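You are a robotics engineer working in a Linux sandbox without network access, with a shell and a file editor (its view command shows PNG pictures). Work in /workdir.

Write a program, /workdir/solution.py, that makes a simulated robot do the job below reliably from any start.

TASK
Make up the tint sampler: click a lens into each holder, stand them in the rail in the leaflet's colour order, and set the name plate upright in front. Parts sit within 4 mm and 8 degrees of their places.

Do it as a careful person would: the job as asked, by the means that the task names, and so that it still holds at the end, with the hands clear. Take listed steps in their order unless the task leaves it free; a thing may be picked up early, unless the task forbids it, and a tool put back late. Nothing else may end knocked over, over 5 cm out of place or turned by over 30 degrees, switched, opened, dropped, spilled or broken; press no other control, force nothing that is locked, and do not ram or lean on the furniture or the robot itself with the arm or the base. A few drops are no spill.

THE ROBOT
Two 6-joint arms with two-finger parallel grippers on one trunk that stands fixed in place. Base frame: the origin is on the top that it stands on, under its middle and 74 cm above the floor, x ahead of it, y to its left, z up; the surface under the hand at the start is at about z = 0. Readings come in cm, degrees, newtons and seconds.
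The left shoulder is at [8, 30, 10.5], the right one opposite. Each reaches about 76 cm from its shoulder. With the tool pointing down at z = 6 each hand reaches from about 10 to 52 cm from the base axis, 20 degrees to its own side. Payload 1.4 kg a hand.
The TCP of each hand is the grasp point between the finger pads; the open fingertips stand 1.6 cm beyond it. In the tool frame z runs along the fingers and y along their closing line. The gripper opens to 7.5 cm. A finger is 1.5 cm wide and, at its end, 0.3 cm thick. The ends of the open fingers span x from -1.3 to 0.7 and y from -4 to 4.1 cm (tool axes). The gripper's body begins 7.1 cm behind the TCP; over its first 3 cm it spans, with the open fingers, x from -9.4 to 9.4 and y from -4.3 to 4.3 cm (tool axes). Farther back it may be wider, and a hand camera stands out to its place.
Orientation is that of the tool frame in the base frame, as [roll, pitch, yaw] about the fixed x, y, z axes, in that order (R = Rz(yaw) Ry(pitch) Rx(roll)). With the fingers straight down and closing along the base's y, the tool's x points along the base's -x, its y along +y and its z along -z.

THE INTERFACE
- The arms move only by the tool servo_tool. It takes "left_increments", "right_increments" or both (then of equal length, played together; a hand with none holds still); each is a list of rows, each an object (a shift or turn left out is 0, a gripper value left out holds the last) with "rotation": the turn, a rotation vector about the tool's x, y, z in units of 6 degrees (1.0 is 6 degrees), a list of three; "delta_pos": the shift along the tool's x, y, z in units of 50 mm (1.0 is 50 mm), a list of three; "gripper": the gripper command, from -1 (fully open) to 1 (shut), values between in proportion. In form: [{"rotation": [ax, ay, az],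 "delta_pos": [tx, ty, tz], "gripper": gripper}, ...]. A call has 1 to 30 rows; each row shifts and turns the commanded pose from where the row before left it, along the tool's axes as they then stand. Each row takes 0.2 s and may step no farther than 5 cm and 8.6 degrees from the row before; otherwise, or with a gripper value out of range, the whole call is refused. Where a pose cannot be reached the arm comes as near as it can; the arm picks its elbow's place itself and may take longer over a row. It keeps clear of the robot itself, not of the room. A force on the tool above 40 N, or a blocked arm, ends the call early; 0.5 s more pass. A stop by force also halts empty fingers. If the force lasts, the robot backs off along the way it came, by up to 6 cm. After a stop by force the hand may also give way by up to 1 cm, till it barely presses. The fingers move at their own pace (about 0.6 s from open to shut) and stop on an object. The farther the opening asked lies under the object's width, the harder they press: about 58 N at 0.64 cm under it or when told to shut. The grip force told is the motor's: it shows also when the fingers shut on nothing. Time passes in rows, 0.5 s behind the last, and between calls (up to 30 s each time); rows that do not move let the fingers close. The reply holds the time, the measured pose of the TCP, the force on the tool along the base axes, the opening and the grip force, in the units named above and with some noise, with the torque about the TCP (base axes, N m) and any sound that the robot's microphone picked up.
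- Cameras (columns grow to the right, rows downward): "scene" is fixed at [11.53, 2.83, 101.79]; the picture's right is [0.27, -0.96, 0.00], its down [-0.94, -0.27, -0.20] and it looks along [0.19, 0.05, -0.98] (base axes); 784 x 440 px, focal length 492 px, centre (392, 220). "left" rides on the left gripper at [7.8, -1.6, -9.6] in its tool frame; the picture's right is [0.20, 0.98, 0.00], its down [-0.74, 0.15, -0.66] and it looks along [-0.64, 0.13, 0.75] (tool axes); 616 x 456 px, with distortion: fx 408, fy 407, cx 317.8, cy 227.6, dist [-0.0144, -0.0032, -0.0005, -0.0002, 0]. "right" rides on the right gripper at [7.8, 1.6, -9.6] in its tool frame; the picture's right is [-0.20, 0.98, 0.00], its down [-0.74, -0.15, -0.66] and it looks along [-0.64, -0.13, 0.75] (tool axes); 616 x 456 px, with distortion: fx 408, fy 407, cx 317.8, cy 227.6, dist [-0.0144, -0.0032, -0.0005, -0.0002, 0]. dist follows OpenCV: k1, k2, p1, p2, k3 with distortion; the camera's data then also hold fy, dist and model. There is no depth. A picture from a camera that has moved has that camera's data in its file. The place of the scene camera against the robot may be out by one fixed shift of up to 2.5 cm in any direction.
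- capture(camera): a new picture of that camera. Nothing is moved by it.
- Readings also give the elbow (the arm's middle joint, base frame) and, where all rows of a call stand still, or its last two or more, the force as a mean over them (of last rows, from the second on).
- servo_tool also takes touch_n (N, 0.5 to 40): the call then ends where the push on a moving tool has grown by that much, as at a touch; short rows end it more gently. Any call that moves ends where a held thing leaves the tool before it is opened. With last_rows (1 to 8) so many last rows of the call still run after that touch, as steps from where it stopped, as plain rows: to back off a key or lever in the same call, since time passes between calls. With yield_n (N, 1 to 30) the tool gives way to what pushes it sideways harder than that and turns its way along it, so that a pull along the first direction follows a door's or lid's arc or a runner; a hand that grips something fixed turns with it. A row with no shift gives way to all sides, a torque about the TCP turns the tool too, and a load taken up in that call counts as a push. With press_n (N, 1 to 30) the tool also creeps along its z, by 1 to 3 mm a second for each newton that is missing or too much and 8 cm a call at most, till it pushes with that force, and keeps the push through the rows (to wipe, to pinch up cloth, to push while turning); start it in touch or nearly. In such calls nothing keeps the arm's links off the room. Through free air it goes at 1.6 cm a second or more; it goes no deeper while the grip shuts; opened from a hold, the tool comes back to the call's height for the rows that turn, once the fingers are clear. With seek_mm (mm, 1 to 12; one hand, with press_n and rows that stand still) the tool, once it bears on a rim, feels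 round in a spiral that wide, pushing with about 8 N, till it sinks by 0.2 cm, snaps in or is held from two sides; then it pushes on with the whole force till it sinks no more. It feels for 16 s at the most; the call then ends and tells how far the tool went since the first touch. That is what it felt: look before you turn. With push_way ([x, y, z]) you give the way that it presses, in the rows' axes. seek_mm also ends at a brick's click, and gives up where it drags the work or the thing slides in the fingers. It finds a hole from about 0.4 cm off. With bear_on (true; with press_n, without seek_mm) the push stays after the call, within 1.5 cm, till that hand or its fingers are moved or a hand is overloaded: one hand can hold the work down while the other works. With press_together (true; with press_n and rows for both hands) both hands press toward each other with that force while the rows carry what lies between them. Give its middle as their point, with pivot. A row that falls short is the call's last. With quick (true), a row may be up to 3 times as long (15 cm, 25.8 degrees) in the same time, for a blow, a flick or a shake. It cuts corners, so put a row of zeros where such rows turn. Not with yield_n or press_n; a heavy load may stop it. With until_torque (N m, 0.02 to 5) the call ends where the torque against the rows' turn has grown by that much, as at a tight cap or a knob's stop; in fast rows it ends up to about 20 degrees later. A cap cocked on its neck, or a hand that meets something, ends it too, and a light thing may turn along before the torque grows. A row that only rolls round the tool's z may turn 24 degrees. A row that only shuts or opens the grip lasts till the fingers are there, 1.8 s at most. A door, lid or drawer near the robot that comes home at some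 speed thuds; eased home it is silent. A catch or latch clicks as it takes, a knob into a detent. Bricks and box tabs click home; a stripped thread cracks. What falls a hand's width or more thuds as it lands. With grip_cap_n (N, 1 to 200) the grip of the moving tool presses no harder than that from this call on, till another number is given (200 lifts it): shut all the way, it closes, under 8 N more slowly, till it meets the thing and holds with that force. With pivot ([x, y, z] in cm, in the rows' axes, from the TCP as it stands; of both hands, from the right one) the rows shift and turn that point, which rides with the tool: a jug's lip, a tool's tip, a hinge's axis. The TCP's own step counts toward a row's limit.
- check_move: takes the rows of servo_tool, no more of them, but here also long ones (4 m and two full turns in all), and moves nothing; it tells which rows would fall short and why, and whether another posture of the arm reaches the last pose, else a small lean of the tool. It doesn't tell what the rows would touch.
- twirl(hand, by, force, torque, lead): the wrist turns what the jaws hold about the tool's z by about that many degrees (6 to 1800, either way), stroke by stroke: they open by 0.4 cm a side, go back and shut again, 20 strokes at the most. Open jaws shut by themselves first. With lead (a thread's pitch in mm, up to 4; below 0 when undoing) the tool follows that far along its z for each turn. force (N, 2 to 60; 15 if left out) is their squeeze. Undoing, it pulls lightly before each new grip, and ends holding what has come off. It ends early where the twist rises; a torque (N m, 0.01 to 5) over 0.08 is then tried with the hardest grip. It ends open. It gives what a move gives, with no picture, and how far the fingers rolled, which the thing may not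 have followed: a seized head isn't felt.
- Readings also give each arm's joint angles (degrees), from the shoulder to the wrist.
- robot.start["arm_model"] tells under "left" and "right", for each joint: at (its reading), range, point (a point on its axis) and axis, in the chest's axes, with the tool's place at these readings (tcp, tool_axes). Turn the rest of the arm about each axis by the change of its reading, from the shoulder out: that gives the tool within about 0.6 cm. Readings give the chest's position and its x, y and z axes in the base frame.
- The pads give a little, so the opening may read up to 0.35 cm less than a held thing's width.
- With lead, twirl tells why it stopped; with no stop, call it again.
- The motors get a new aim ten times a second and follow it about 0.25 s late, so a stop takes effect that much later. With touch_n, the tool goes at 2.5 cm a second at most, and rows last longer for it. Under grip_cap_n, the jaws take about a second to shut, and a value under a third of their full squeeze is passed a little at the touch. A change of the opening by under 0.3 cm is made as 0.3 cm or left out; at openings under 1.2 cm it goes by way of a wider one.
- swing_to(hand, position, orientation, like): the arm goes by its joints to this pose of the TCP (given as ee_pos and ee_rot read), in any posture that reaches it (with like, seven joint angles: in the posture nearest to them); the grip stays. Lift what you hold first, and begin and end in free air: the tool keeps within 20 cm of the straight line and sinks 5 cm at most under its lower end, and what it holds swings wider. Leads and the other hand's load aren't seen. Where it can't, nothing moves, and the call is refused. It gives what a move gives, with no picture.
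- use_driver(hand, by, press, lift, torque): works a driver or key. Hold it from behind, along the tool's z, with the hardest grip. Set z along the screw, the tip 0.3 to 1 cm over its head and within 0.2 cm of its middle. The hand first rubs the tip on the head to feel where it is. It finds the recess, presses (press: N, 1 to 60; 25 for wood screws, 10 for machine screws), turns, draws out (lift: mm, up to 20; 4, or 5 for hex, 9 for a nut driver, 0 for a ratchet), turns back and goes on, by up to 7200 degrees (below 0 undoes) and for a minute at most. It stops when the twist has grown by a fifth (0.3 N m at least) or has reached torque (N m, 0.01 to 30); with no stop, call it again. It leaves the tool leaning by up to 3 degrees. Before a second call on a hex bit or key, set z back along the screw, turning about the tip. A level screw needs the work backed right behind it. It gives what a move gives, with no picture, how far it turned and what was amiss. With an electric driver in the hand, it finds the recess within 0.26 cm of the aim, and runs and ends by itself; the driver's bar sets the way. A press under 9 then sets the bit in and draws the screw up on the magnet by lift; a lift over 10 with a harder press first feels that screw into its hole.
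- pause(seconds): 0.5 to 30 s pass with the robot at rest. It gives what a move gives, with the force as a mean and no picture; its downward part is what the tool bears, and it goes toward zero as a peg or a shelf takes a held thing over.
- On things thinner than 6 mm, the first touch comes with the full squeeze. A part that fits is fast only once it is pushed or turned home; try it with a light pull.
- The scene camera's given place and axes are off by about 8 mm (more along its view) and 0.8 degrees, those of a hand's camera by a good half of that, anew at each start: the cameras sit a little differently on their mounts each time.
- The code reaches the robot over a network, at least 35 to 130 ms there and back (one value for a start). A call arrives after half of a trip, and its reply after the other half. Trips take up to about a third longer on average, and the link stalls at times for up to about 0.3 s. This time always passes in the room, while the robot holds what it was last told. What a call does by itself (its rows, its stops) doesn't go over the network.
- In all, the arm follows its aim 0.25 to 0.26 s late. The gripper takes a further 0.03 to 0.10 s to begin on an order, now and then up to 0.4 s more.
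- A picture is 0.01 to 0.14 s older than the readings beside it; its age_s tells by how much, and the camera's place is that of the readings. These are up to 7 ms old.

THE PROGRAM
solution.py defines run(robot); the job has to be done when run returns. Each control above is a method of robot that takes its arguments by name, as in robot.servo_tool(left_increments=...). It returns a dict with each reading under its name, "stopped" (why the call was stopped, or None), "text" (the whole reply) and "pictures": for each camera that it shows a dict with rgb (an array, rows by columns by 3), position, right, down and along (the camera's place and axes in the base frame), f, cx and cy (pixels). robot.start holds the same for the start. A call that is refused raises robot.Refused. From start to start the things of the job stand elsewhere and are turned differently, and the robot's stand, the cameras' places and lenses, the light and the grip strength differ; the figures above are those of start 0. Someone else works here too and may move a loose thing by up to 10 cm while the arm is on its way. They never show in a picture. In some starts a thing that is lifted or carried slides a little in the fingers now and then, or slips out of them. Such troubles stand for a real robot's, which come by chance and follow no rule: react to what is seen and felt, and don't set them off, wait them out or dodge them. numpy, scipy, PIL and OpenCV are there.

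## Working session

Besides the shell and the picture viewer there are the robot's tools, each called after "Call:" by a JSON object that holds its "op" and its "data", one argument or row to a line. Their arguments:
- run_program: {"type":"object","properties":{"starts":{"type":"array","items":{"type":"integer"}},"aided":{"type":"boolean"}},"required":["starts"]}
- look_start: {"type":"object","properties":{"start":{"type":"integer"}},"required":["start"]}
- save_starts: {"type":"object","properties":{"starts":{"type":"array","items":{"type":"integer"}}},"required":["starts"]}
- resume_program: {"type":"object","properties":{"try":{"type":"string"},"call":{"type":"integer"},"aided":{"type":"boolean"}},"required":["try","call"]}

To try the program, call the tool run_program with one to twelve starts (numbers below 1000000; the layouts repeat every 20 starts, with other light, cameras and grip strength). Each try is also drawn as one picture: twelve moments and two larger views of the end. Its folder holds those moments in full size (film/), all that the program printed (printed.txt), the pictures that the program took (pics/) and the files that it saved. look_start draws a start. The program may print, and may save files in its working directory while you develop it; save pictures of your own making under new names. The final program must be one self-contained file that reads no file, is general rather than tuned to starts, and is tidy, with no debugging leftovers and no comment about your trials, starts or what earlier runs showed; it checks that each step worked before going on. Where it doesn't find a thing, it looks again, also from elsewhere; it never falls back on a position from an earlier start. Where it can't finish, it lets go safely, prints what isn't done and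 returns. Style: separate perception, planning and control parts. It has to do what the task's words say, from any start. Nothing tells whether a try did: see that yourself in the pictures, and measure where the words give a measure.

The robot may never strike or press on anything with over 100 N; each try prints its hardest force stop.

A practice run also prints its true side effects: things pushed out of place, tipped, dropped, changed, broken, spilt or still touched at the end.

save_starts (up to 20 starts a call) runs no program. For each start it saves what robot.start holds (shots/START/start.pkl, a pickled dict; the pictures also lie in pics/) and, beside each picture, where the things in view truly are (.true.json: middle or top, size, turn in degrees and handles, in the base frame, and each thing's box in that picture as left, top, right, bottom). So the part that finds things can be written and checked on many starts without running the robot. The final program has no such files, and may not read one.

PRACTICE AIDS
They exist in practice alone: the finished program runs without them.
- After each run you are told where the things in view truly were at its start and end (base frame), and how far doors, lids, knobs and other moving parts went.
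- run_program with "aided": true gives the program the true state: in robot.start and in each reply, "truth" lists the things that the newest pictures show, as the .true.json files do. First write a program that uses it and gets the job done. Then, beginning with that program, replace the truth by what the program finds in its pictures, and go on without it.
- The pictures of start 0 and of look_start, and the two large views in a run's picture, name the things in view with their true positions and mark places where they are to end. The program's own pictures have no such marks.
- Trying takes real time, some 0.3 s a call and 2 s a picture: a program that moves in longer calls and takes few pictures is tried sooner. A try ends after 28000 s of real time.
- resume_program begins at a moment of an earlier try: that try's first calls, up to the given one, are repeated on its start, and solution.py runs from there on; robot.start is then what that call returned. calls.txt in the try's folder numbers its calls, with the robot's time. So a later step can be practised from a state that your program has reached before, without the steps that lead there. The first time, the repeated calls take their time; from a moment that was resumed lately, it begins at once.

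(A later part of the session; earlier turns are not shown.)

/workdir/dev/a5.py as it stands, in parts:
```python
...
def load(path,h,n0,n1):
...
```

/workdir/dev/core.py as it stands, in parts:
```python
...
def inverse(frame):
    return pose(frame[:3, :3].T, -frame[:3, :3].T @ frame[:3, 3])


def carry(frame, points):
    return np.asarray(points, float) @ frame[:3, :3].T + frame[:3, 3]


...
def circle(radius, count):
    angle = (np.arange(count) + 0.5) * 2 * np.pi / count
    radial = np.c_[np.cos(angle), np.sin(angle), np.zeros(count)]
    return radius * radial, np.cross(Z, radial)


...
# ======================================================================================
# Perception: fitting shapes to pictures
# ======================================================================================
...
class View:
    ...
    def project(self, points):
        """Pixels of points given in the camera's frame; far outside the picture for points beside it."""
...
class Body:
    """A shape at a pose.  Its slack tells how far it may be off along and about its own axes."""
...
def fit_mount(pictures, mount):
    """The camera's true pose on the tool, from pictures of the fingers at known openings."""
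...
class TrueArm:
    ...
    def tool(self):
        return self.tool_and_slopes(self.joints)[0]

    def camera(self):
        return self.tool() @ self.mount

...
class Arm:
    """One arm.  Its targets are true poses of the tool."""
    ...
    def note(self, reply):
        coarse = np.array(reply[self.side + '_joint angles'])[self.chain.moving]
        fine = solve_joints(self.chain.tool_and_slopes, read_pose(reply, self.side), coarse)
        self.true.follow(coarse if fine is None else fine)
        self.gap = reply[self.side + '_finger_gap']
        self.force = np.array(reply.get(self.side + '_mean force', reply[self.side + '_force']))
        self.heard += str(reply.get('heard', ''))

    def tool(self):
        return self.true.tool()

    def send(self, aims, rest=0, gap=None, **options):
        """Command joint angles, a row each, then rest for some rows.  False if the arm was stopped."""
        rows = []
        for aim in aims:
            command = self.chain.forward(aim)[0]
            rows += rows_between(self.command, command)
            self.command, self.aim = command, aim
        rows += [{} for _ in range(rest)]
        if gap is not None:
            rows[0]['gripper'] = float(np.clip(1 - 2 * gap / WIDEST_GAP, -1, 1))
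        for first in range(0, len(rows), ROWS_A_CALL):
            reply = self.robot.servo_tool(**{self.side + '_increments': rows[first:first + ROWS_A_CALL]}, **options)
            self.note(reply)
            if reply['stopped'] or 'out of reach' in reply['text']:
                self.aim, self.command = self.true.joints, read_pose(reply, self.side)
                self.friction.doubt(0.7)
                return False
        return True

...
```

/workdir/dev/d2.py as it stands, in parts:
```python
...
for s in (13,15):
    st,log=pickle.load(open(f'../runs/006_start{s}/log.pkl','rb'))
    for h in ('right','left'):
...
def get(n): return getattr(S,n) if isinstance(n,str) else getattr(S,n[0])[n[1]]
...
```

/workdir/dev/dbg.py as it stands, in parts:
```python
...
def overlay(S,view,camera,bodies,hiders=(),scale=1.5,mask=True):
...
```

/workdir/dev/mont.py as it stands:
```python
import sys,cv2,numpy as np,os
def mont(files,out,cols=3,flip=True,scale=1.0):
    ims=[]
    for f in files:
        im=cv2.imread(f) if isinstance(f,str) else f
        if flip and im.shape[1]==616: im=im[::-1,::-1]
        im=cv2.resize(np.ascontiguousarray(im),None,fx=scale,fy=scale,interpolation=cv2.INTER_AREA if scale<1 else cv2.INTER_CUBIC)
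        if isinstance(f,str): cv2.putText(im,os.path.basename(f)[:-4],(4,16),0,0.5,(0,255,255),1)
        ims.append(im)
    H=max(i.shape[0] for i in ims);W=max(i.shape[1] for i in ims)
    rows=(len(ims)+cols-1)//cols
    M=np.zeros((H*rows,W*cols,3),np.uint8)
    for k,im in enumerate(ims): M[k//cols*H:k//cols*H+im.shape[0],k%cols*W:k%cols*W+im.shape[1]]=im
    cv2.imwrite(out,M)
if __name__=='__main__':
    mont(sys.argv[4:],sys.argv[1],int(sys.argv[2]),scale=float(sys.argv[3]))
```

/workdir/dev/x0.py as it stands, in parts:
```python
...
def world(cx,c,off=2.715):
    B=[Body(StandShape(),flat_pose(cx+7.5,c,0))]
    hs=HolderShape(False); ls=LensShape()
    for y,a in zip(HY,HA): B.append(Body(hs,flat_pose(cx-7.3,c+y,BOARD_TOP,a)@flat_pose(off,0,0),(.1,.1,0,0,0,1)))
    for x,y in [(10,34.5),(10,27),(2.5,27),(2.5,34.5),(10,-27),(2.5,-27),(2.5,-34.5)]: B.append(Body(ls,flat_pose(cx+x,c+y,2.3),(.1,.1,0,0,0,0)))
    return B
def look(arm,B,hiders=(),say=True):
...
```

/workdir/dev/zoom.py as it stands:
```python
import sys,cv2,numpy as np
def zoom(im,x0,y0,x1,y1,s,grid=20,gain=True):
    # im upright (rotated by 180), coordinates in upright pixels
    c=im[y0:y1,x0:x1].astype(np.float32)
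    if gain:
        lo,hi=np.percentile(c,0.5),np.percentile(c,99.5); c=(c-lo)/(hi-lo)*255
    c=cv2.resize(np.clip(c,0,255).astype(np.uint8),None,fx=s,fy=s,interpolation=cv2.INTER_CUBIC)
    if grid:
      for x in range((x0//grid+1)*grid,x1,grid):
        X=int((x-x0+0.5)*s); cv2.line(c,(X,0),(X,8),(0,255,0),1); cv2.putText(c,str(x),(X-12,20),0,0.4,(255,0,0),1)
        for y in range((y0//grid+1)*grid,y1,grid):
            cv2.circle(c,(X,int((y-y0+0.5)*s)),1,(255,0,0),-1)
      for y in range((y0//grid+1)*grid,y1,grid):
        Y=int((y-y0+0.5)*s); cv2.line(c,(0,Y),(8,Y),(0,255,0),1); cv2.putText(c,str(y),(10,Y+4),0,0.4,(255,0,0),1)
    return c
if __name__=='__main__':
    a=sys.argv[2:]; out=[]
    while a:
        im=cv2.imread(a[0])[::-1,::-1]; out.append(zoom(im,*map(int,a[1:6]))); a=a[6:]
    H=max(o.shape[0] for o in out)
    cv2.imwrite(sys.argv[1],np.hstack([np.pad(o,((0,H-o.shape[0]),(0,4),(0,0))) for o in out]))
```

View /workdir/dev/m1.png

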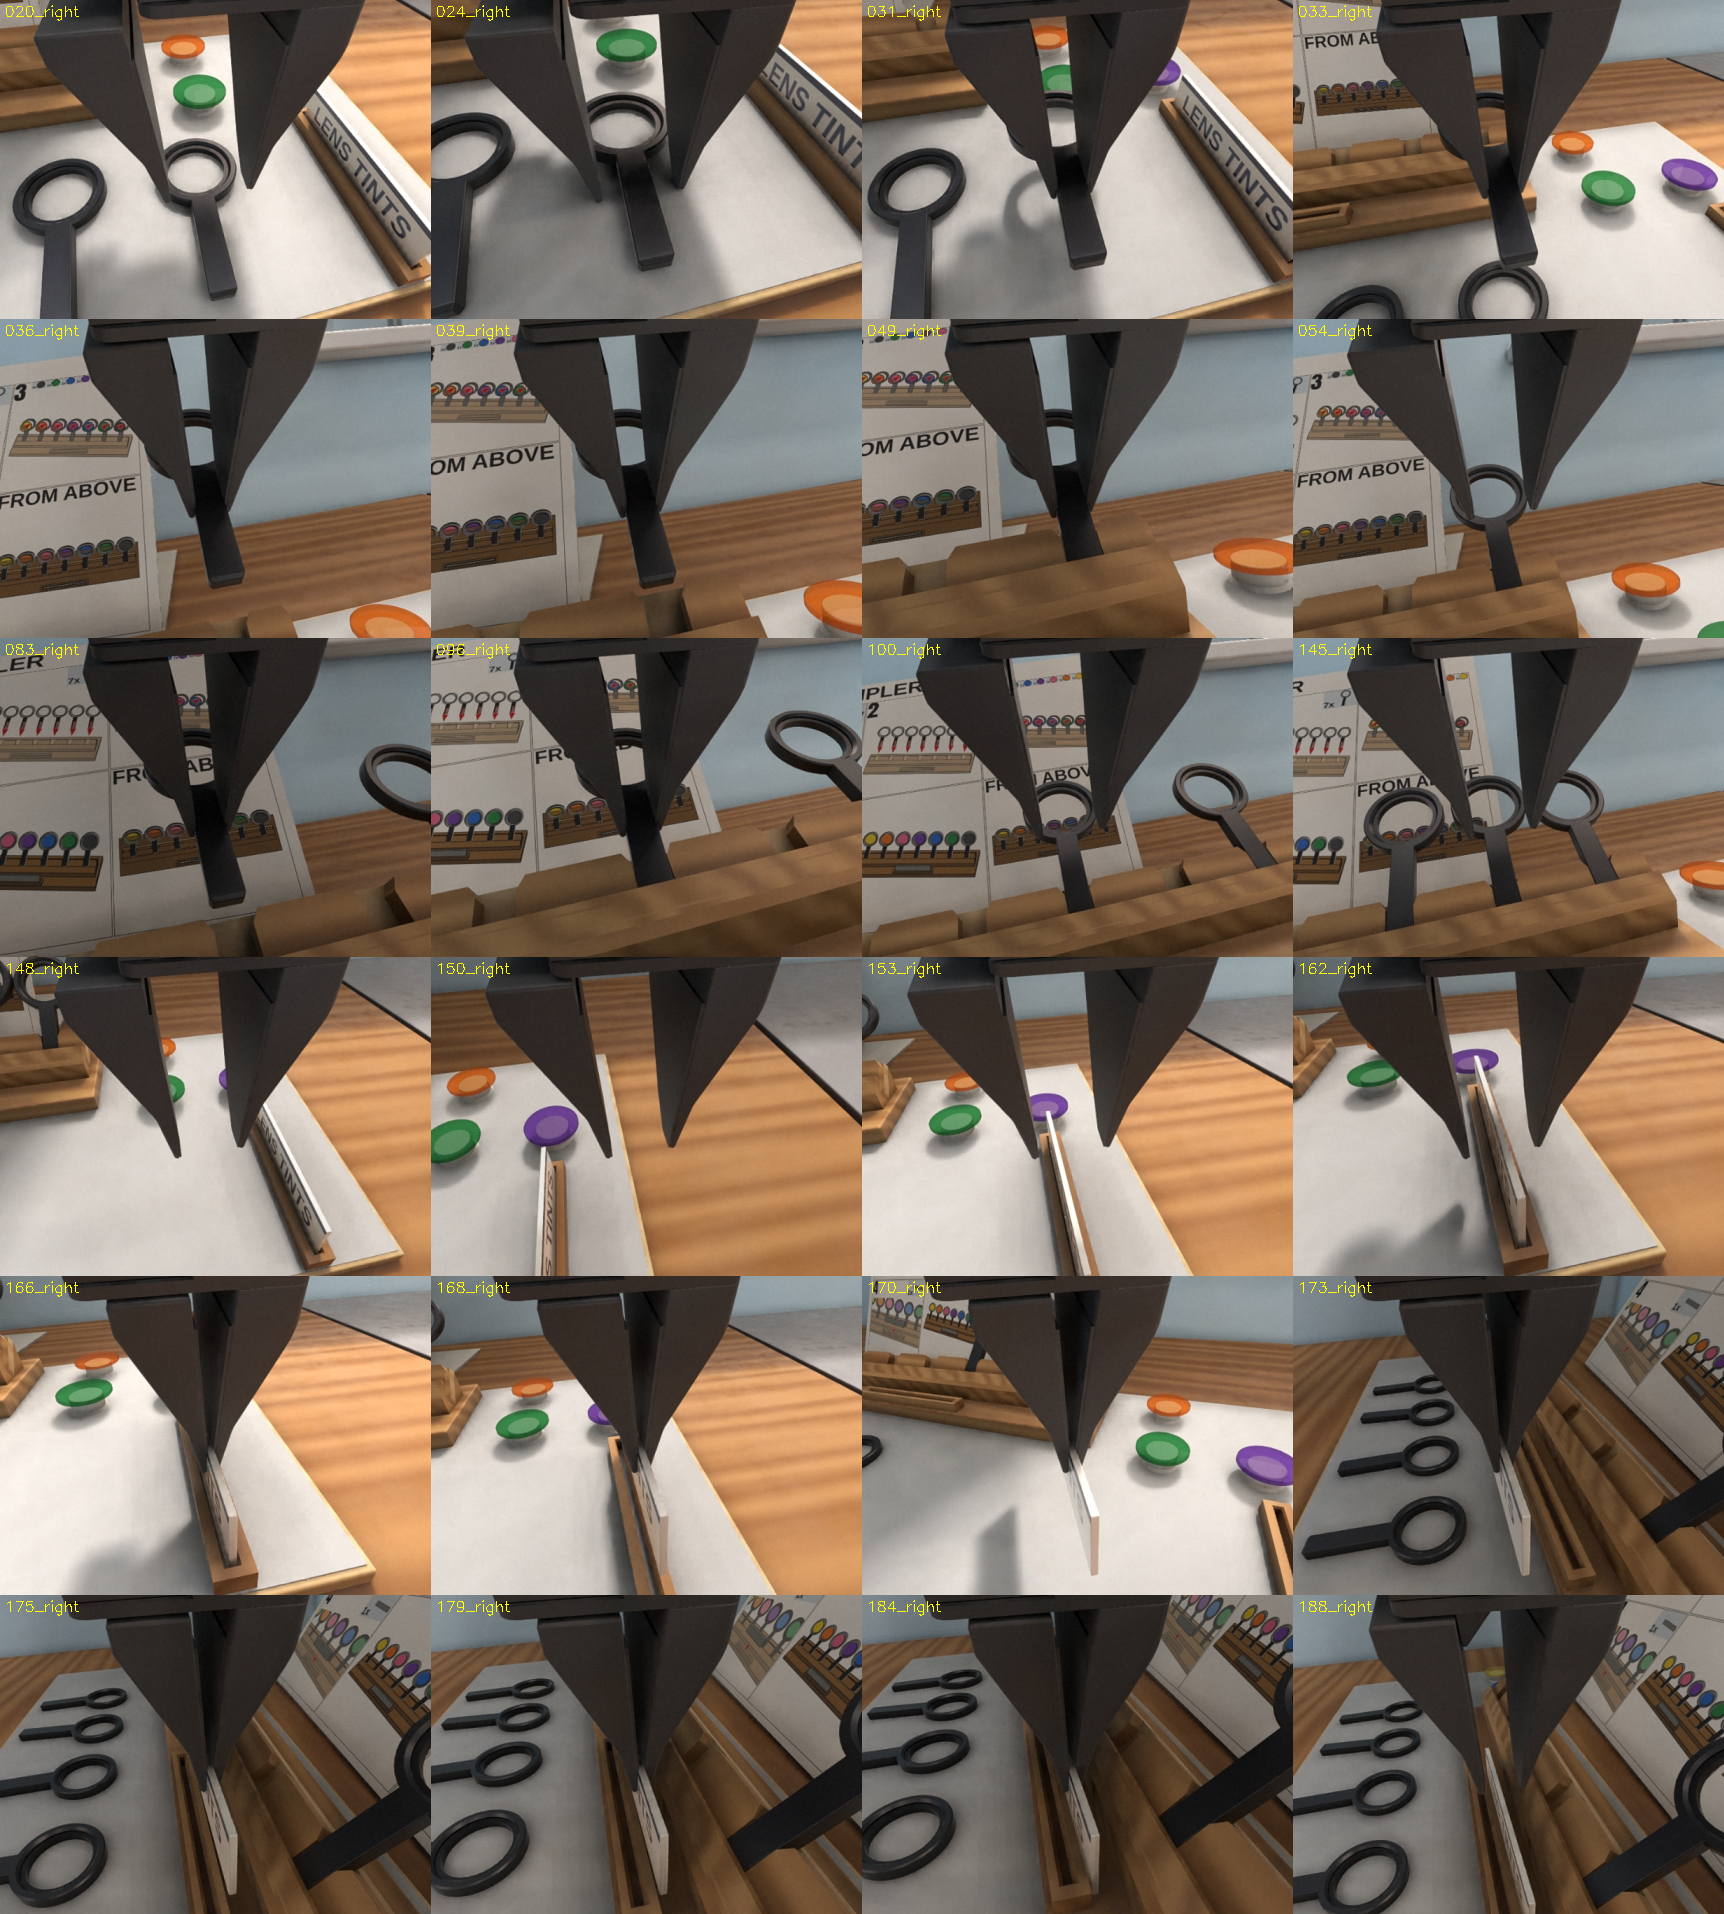

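```bash
cd /workdir && P=runs/011_start0/pics; python3 dev/zoom.py dev/z.png $P/031_right.png 240 230 380 400 5 $P/184_right.png 220 200 400 456 3 $P/188_right.png 220 200 400 456 3; cat $P/188_right.json | head -c 600; python3 dev/mont.py dev/m2.png 2 1.3 $(ls $P/*_right.png | tail -1) $P/184_right.png
```

```text
{"position": [37.95, -4.67, 17.58], "right": [-0.9783, 0.2026, 0.0443], "down": [0.1419, 0.4981, 0.8554], "along": [0.1512, 0.8431, -0.516], "f": 408.0, "cx": 317.8, "cy": 227.6, "fy": 407.0, "dist": [-0.0144, -0.0032, -0.0005, -0.0002, 0], "model": "radial", "age_s": 0.082}
```

View /workdir/dev/z.png

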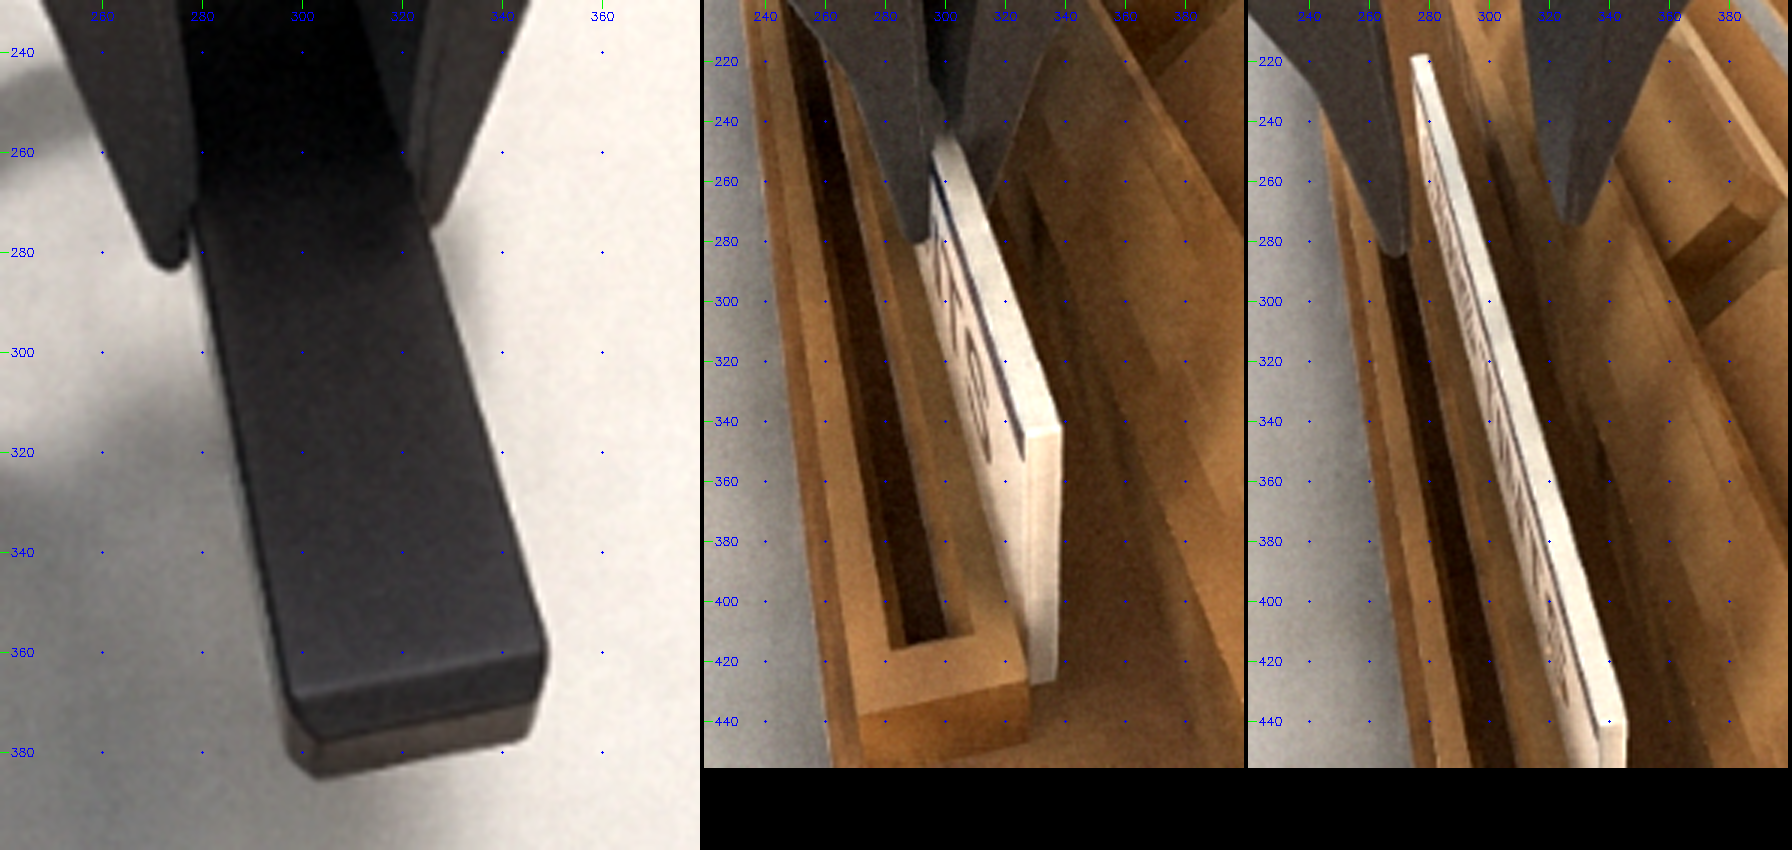

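View /workdir/dev/m2.png

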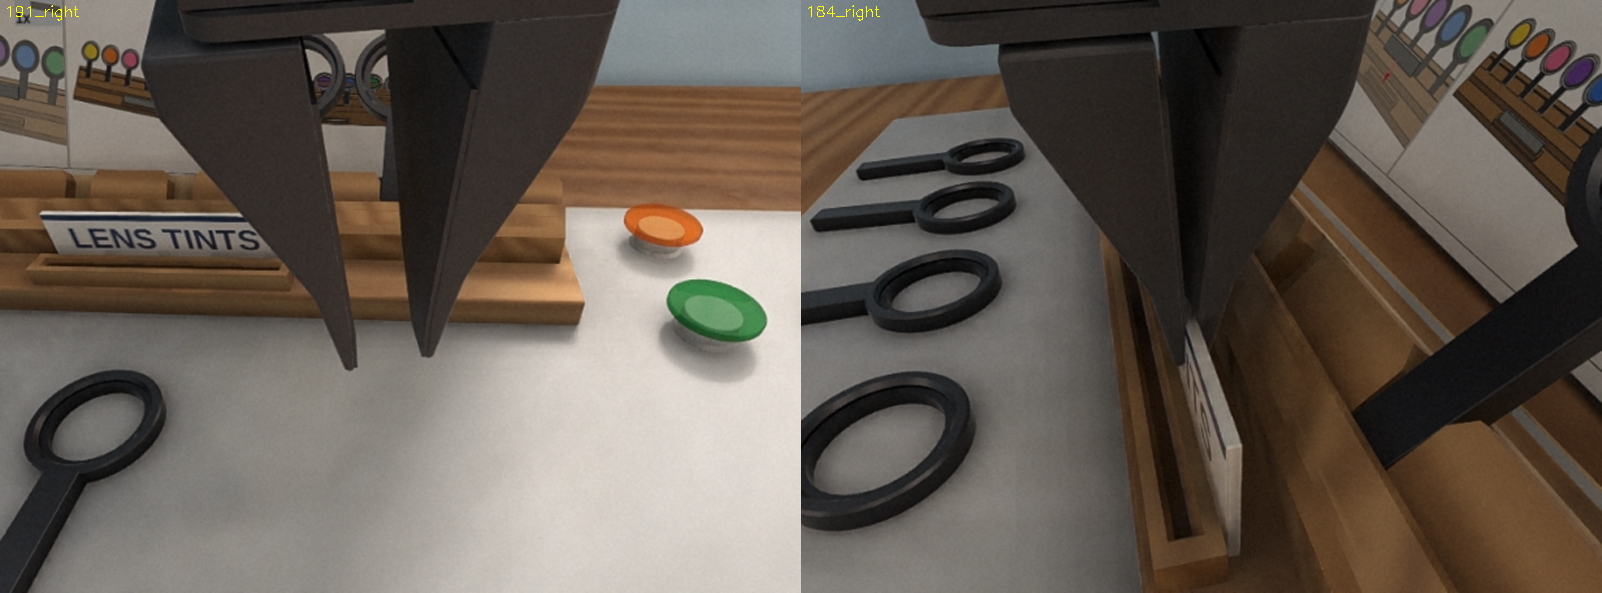

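```bash
cd /workdir/dev && export OMP_NUM_THREADS=1 OPENBLAS_NUM_THREADS=1 && cat d2.py && cat > rp.py <<'EOF'
exec(open('core.py').read()); exec(open('x0.py').read())
import pickle,dbg,sys
from mont import mont
class Fake:
    def __init__(s,st): s.start=st
def replay(path,side,B,hook=None):
    st,log=pickle.load(open(path+'/log.pkl','rb')); rb=Fake(st); a=Arm(rb,side); pics=[]; out=[]
    for i,(n,k,r) in enumerate(log):
        if n=='servo_tool': a.note(r)
        if n=='capture' and k['camera']==side:
            if len(pics)<3:
                pics.append((r['pictures'][side],a.gap))
                if len(pics)==3: a.true.mount=fit_mount(pics,a.true.mount)
                continue
            rb.capture=lambda camera: r
            if hook: hook(i,r,B)
            v=look(a,B,say=False)
            out.append(dict(i=i,v=v,C=a.true.camera(),M=a.true.mount,T=a.tool(),gap=a.gap,truth=r.get('truth'),B=[Body(b.shape,b.frame) for b in B],sup=sum(b.seen*b.support for b in B)/max(1,sum(b.seen for b in B))))
    return out
if __name__=='__main__':
    B=world(36,7); B=B[:5]+B[8:]
    O=replay('../runs/011_start0','right',B); pickle.dump([{k:v for k,v in o.items() if k!='B'} for o in O],open('r11.pkl','wb'))
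    import core
    print([(o['i'],round(o['sup'],2)) for o in O])
    mont([dbg.overlay(core,o['v'],o['C'],o['B'],scale=1.5) for o in (O[-7],O[-6],O[-5],O[-1])],'z.png',2,flip=False)
EOF
python3 rp.py
```

```text
import core as S, d1
from core import *
import pickle,dbg,sys
from mont import mont
np.set_printoptions(precision=2,suppress=True,linewidth=200)
D=pickle.load(open('d1.pkl','rb'))
D=[d for d in D if d['sup']>0.5 and (d['i']<23 or d['i']==36)]
Ms={}
for s in (13,15):
    st,log=pickle.load(open(f'../runs/006_start{s}/log.pkl','rb'))
    for h in ('right','left'):
        L=[r for r in log if r['hand']==h]
        M0=inverse(d1.tool_pose(st,h))@stated_camera_pose(st['pictures'][h])
        Ms[s,h]=fit_mount([(L[-1]['pictures'][h],7.5),(L[-2]['pictures'][h],0),(L[3]['pictures'][h],7.5)],M0); print(step_between(M0,Ms[s,h]))
for d in D: d['v']=View(d['pic']); block_fingers(d['v'],Ms[d['s'],d['h']],7.5)
names=['LENS_RADIUS','LENS_RIM','RING_RADIUS','RING_HOLE','RING_LEDGE','RING_BEVEL','FOOT_BEVEL','HANDLE_HALF_WIDTH','HANDLE_END',('BOARD_FACE_HALF',0),('BOARD_FACE_HALF',1),('BASE_HALF',0),('BASE_HALF',1),'BASE_TOP','BASE_BEVEL','BASE_FOOT','RAIL_HALF_LENGTH','RAIL_FRONT','SLOT_PITCH','SLOT_HALF_WIDTH','SLOT_CHAMFER','FRONT_WALL_END','BACK_WALL_END','BACK_WALL_FACE','BACK_WALL_REAR','FRONT_WALL_FACE','FRONT_WALL_OUTSIDE','PLATE_SLOT_X',('PLATE_BOX_HALF',0),('PLATE_BOX_HALF',1),('PLATE_MOUTH_HALF',0),('PLATE_MOUTH_HALF',1),'PLATE_BOX_TOP','OFF']
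S.OFF=2.68
def get(n): return getattr(S,n) if isinstance(n,str) else getattr(S,n[0])[n[1]]
def put(n,v):
    if isinstance(n,str): setattr(S,n,v)
    else: t=list(getattr(S,n[0])); t[n[1]]=v; setattr(S,n[0],tuple(t))
for n in names: put(n,get(n)+1.234e-3)
for reach in (6,5,4,3,2,2,2):
    W={cx:d1.world(cx,-3,S.OFF) for cx in (31,36)}; WP=[]
    for n in names:
        v=get(n); put(n,v+1e-5); WP.append(d1.world(0,-3,S.OFF)); put(n,v)
    H=np.eye(len(names))/0.3**2; g=np.zeros(len(names)); sups=[]
    for d in D:
        B=W[d['cx']]; v=d['v']
        d['C'],_=fit_bodies(v,d['C'],np.eye(6)*0.1,B,(reach,))
        J=[];r=[]
        for bi,b in enumerate(B):
            pts,tg,nr=match_edges(v,d['C'],b,B,reach)
            if not len(pts): continue
            mis,bc,bb=edge_misfit(v,d['C'],b,pts,tg,nr)
            eye=carry(inverse(b.frame),d['C'][:3,3]); all0=b.shape.edges(eye)[0]
            idx=np.abs(pts[:,None]-all0[None]).sum(2).argmin(1); Jd=np.zeros((len(pts),len(names)))
            for k,n in enumerate(names):
                if n=='OFF': Jd[:,k]=bb[:,0]*(1<=bi<=7); continue
                if (bi==0)!=(k>=9): continue
                v0=get(n); put(n,v0+1e-5); a=WP[k][bi].shape.edges(eye)[0]; put(n,v0)
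                if len(a)==len(all0):
                    dd=(a-all0)[idx]/1e-5; dd[np.abs(dd)>50]=0; Jd[:,k]=(dd*bb[:,:3]).sum(1)
            J.append(np.c_[bc,Jd]); r.append(mis)
        J=np.vstack(J); r=np.concatenate(r); w=1/(1+(r/(0.3*reach))**2)**2
        A=J.T@(w[:,None]*J); b_=J.T@(w*r); A[:6,:6]+=np.eye(6)*0.1
        K=A[6:,:6]@np.linalg.inv(A[:6,:6]); H+=A[6:,6:]-K@A[:6,6:]; g+=b_[6:]-K@b_[:6]
        sups.append(sum(b.seen*b.support for b in B)/sum(b.seen for b in B))
    dx=-np.linalg.solve(H,g)
    for n,e in zip(names,dx): put(n,get(n)+e)
    print(reach,np.mean(sups),flush=True)
print({str(n):round(float(get(n)),3) for n in names})
W={cx:d1.world(cx,-3,S.OFF) for cx in (31,36)}
mont([dbg.overlay(S,d['v'],d['C'],W[d['cx']],scale=1.5) for d in (D[47],D[-1])],'z.png',2,flip=False)
[(8, np.float64(0.95)), (10, np.float64(0.92)), (12, np.float64(0.99)), (14, np.float64(0.97)), (16, np.float64(0.99)), (19, np.float64(0.77)), (25, np.float64(0.98)), (27, np.float64(0.87)), (29, np.float64(0.92)), (31, np.float64(0.83)), (39, np.float64(0.7)), (43, np.float64(0.94)), (46, np.float64(0.8)), (51, np.float64(0.88)), (61, np.float64(0.94)), (63, np.float64(0.81)), (65, np.float64(0.78)), (67, np.float64(0.72)), (77, np.float64(0.81)), (81, np.float64(0.95)), (84, np.float64(0.88)), (86, np.float64(0.84)), (91, np.float64(0.9)), (93, np.float64(0.81)), (95, np.float64(0.89)), (97, np.float64(0.73)), (115, np.float64(0.82)), (119, np.float64(0.88)), (122, np.float64(0.94)), (124, np.float64(0.99)), (126, np.float64(0.94)), (134, np.float64(0.89)), (138, np.float64(0.8)), (140, np.float64(0.96)), (142, np.float64(0.85)), (144, np.float64(0.8)), (146, np.float64(0.84)), (150, np.float64(0.82)), (154, np.float64(0.81)), (158, np.float64(0.81)), (160, np.float64(0.83))]
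```

View /workdir/dev/z.png

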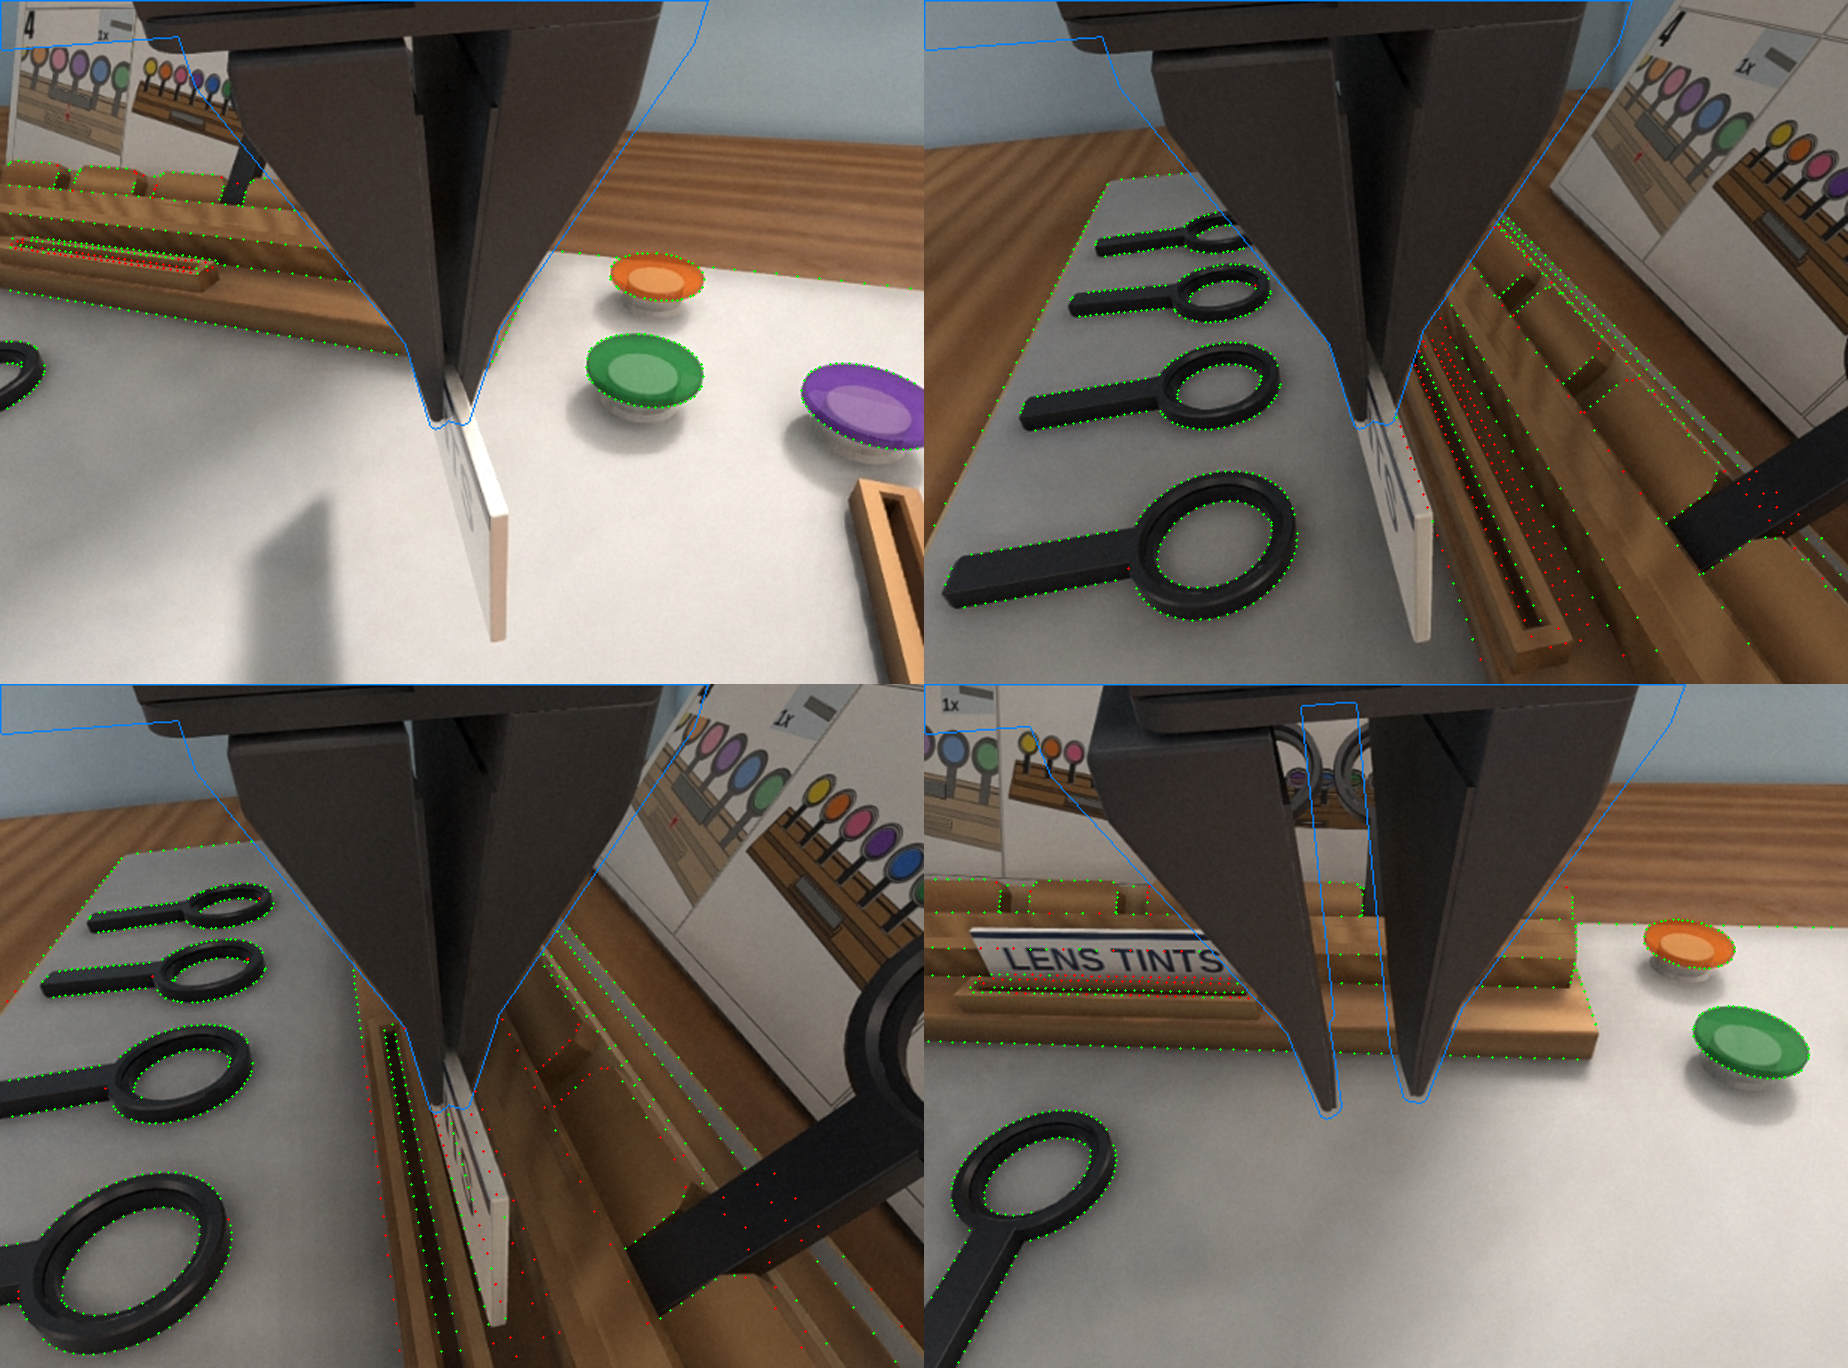

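```bash
cd /workdir/dev && export OMP_NUM_THREADS=1 OPENBLAS_NUM_THREADS=1 && cat > v2.py <<'EOF'
exec(open('rp.py').read().split("if __name__")[0])
O={o['i']:o for o in pickle.load(open('r11.pkl','rb'))}
def ortho(o,org,u,v,w,h,s=60):
    a,b=np.meshgrid(np.arange(int(w*s))/s,np.arange(int(h*s))/s)
    P=np.array(org)+a[...,None]*np.array(u)+b[...,None]*np.array(v)
    px=o['v'].project(carry(inverse(o['C']),P)).astype(np.float32)
    im=cv2.remap(o['v'].rgb[:,:,::-1].copy(),px[...,0],px[...,1],cv2.INTER_CUBIC).astype(np.float32)
    hi=np.percentile(im,90); im=np.clip(im/hi*200,0,255).astype(np.uint8)
    for i in range(int(w*2)+1):
        for j in range(int(h*2)+1): cv2.circle(im,(int(i*s/2),int(j*s/2)),2 if i%2==0 and j%2==0 else 1,(255,0,0),-1)
    return im
if __name__=='__main__':
    ims=[]
    for z in (3.2,):
        for i in (144,146,154,158,160,142,122): ims.append(ortho(O[i],(43.5-6,7-4,z),(1,0,0),(0,-1,0),4,4,110))
    ims.append(ortho(O[146],(43.5-6,7+8,3.2),(1,0,0),(0,-1,0),4,4,110))
    for i in (124,126,134,138,140,142,19,25): ims.append(ortho(O[i],(26.5+(6 if i in (142,126,140,124) else -6),-25.5,1.6),(1,0,0),(0,-1,0),4,4,110))
    mont(ims,'z.png',4,flip=False)
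EOF
python3 v2.py
```

```text
/workdir/dev/v2.py:8: RuntimeWarning: invalid value encountered in divide
  hi=np.percentile(im,90); im=np.clip(im/hi*200,0,255).astype(np.uint8)
/workdir/dev/v2.py:8: RuntimeWarning: invalid value encountered in cast
  hi=np.percentile(im,90); im=np.clip(im/hi*200,0,255).astype(np.uint8)
```

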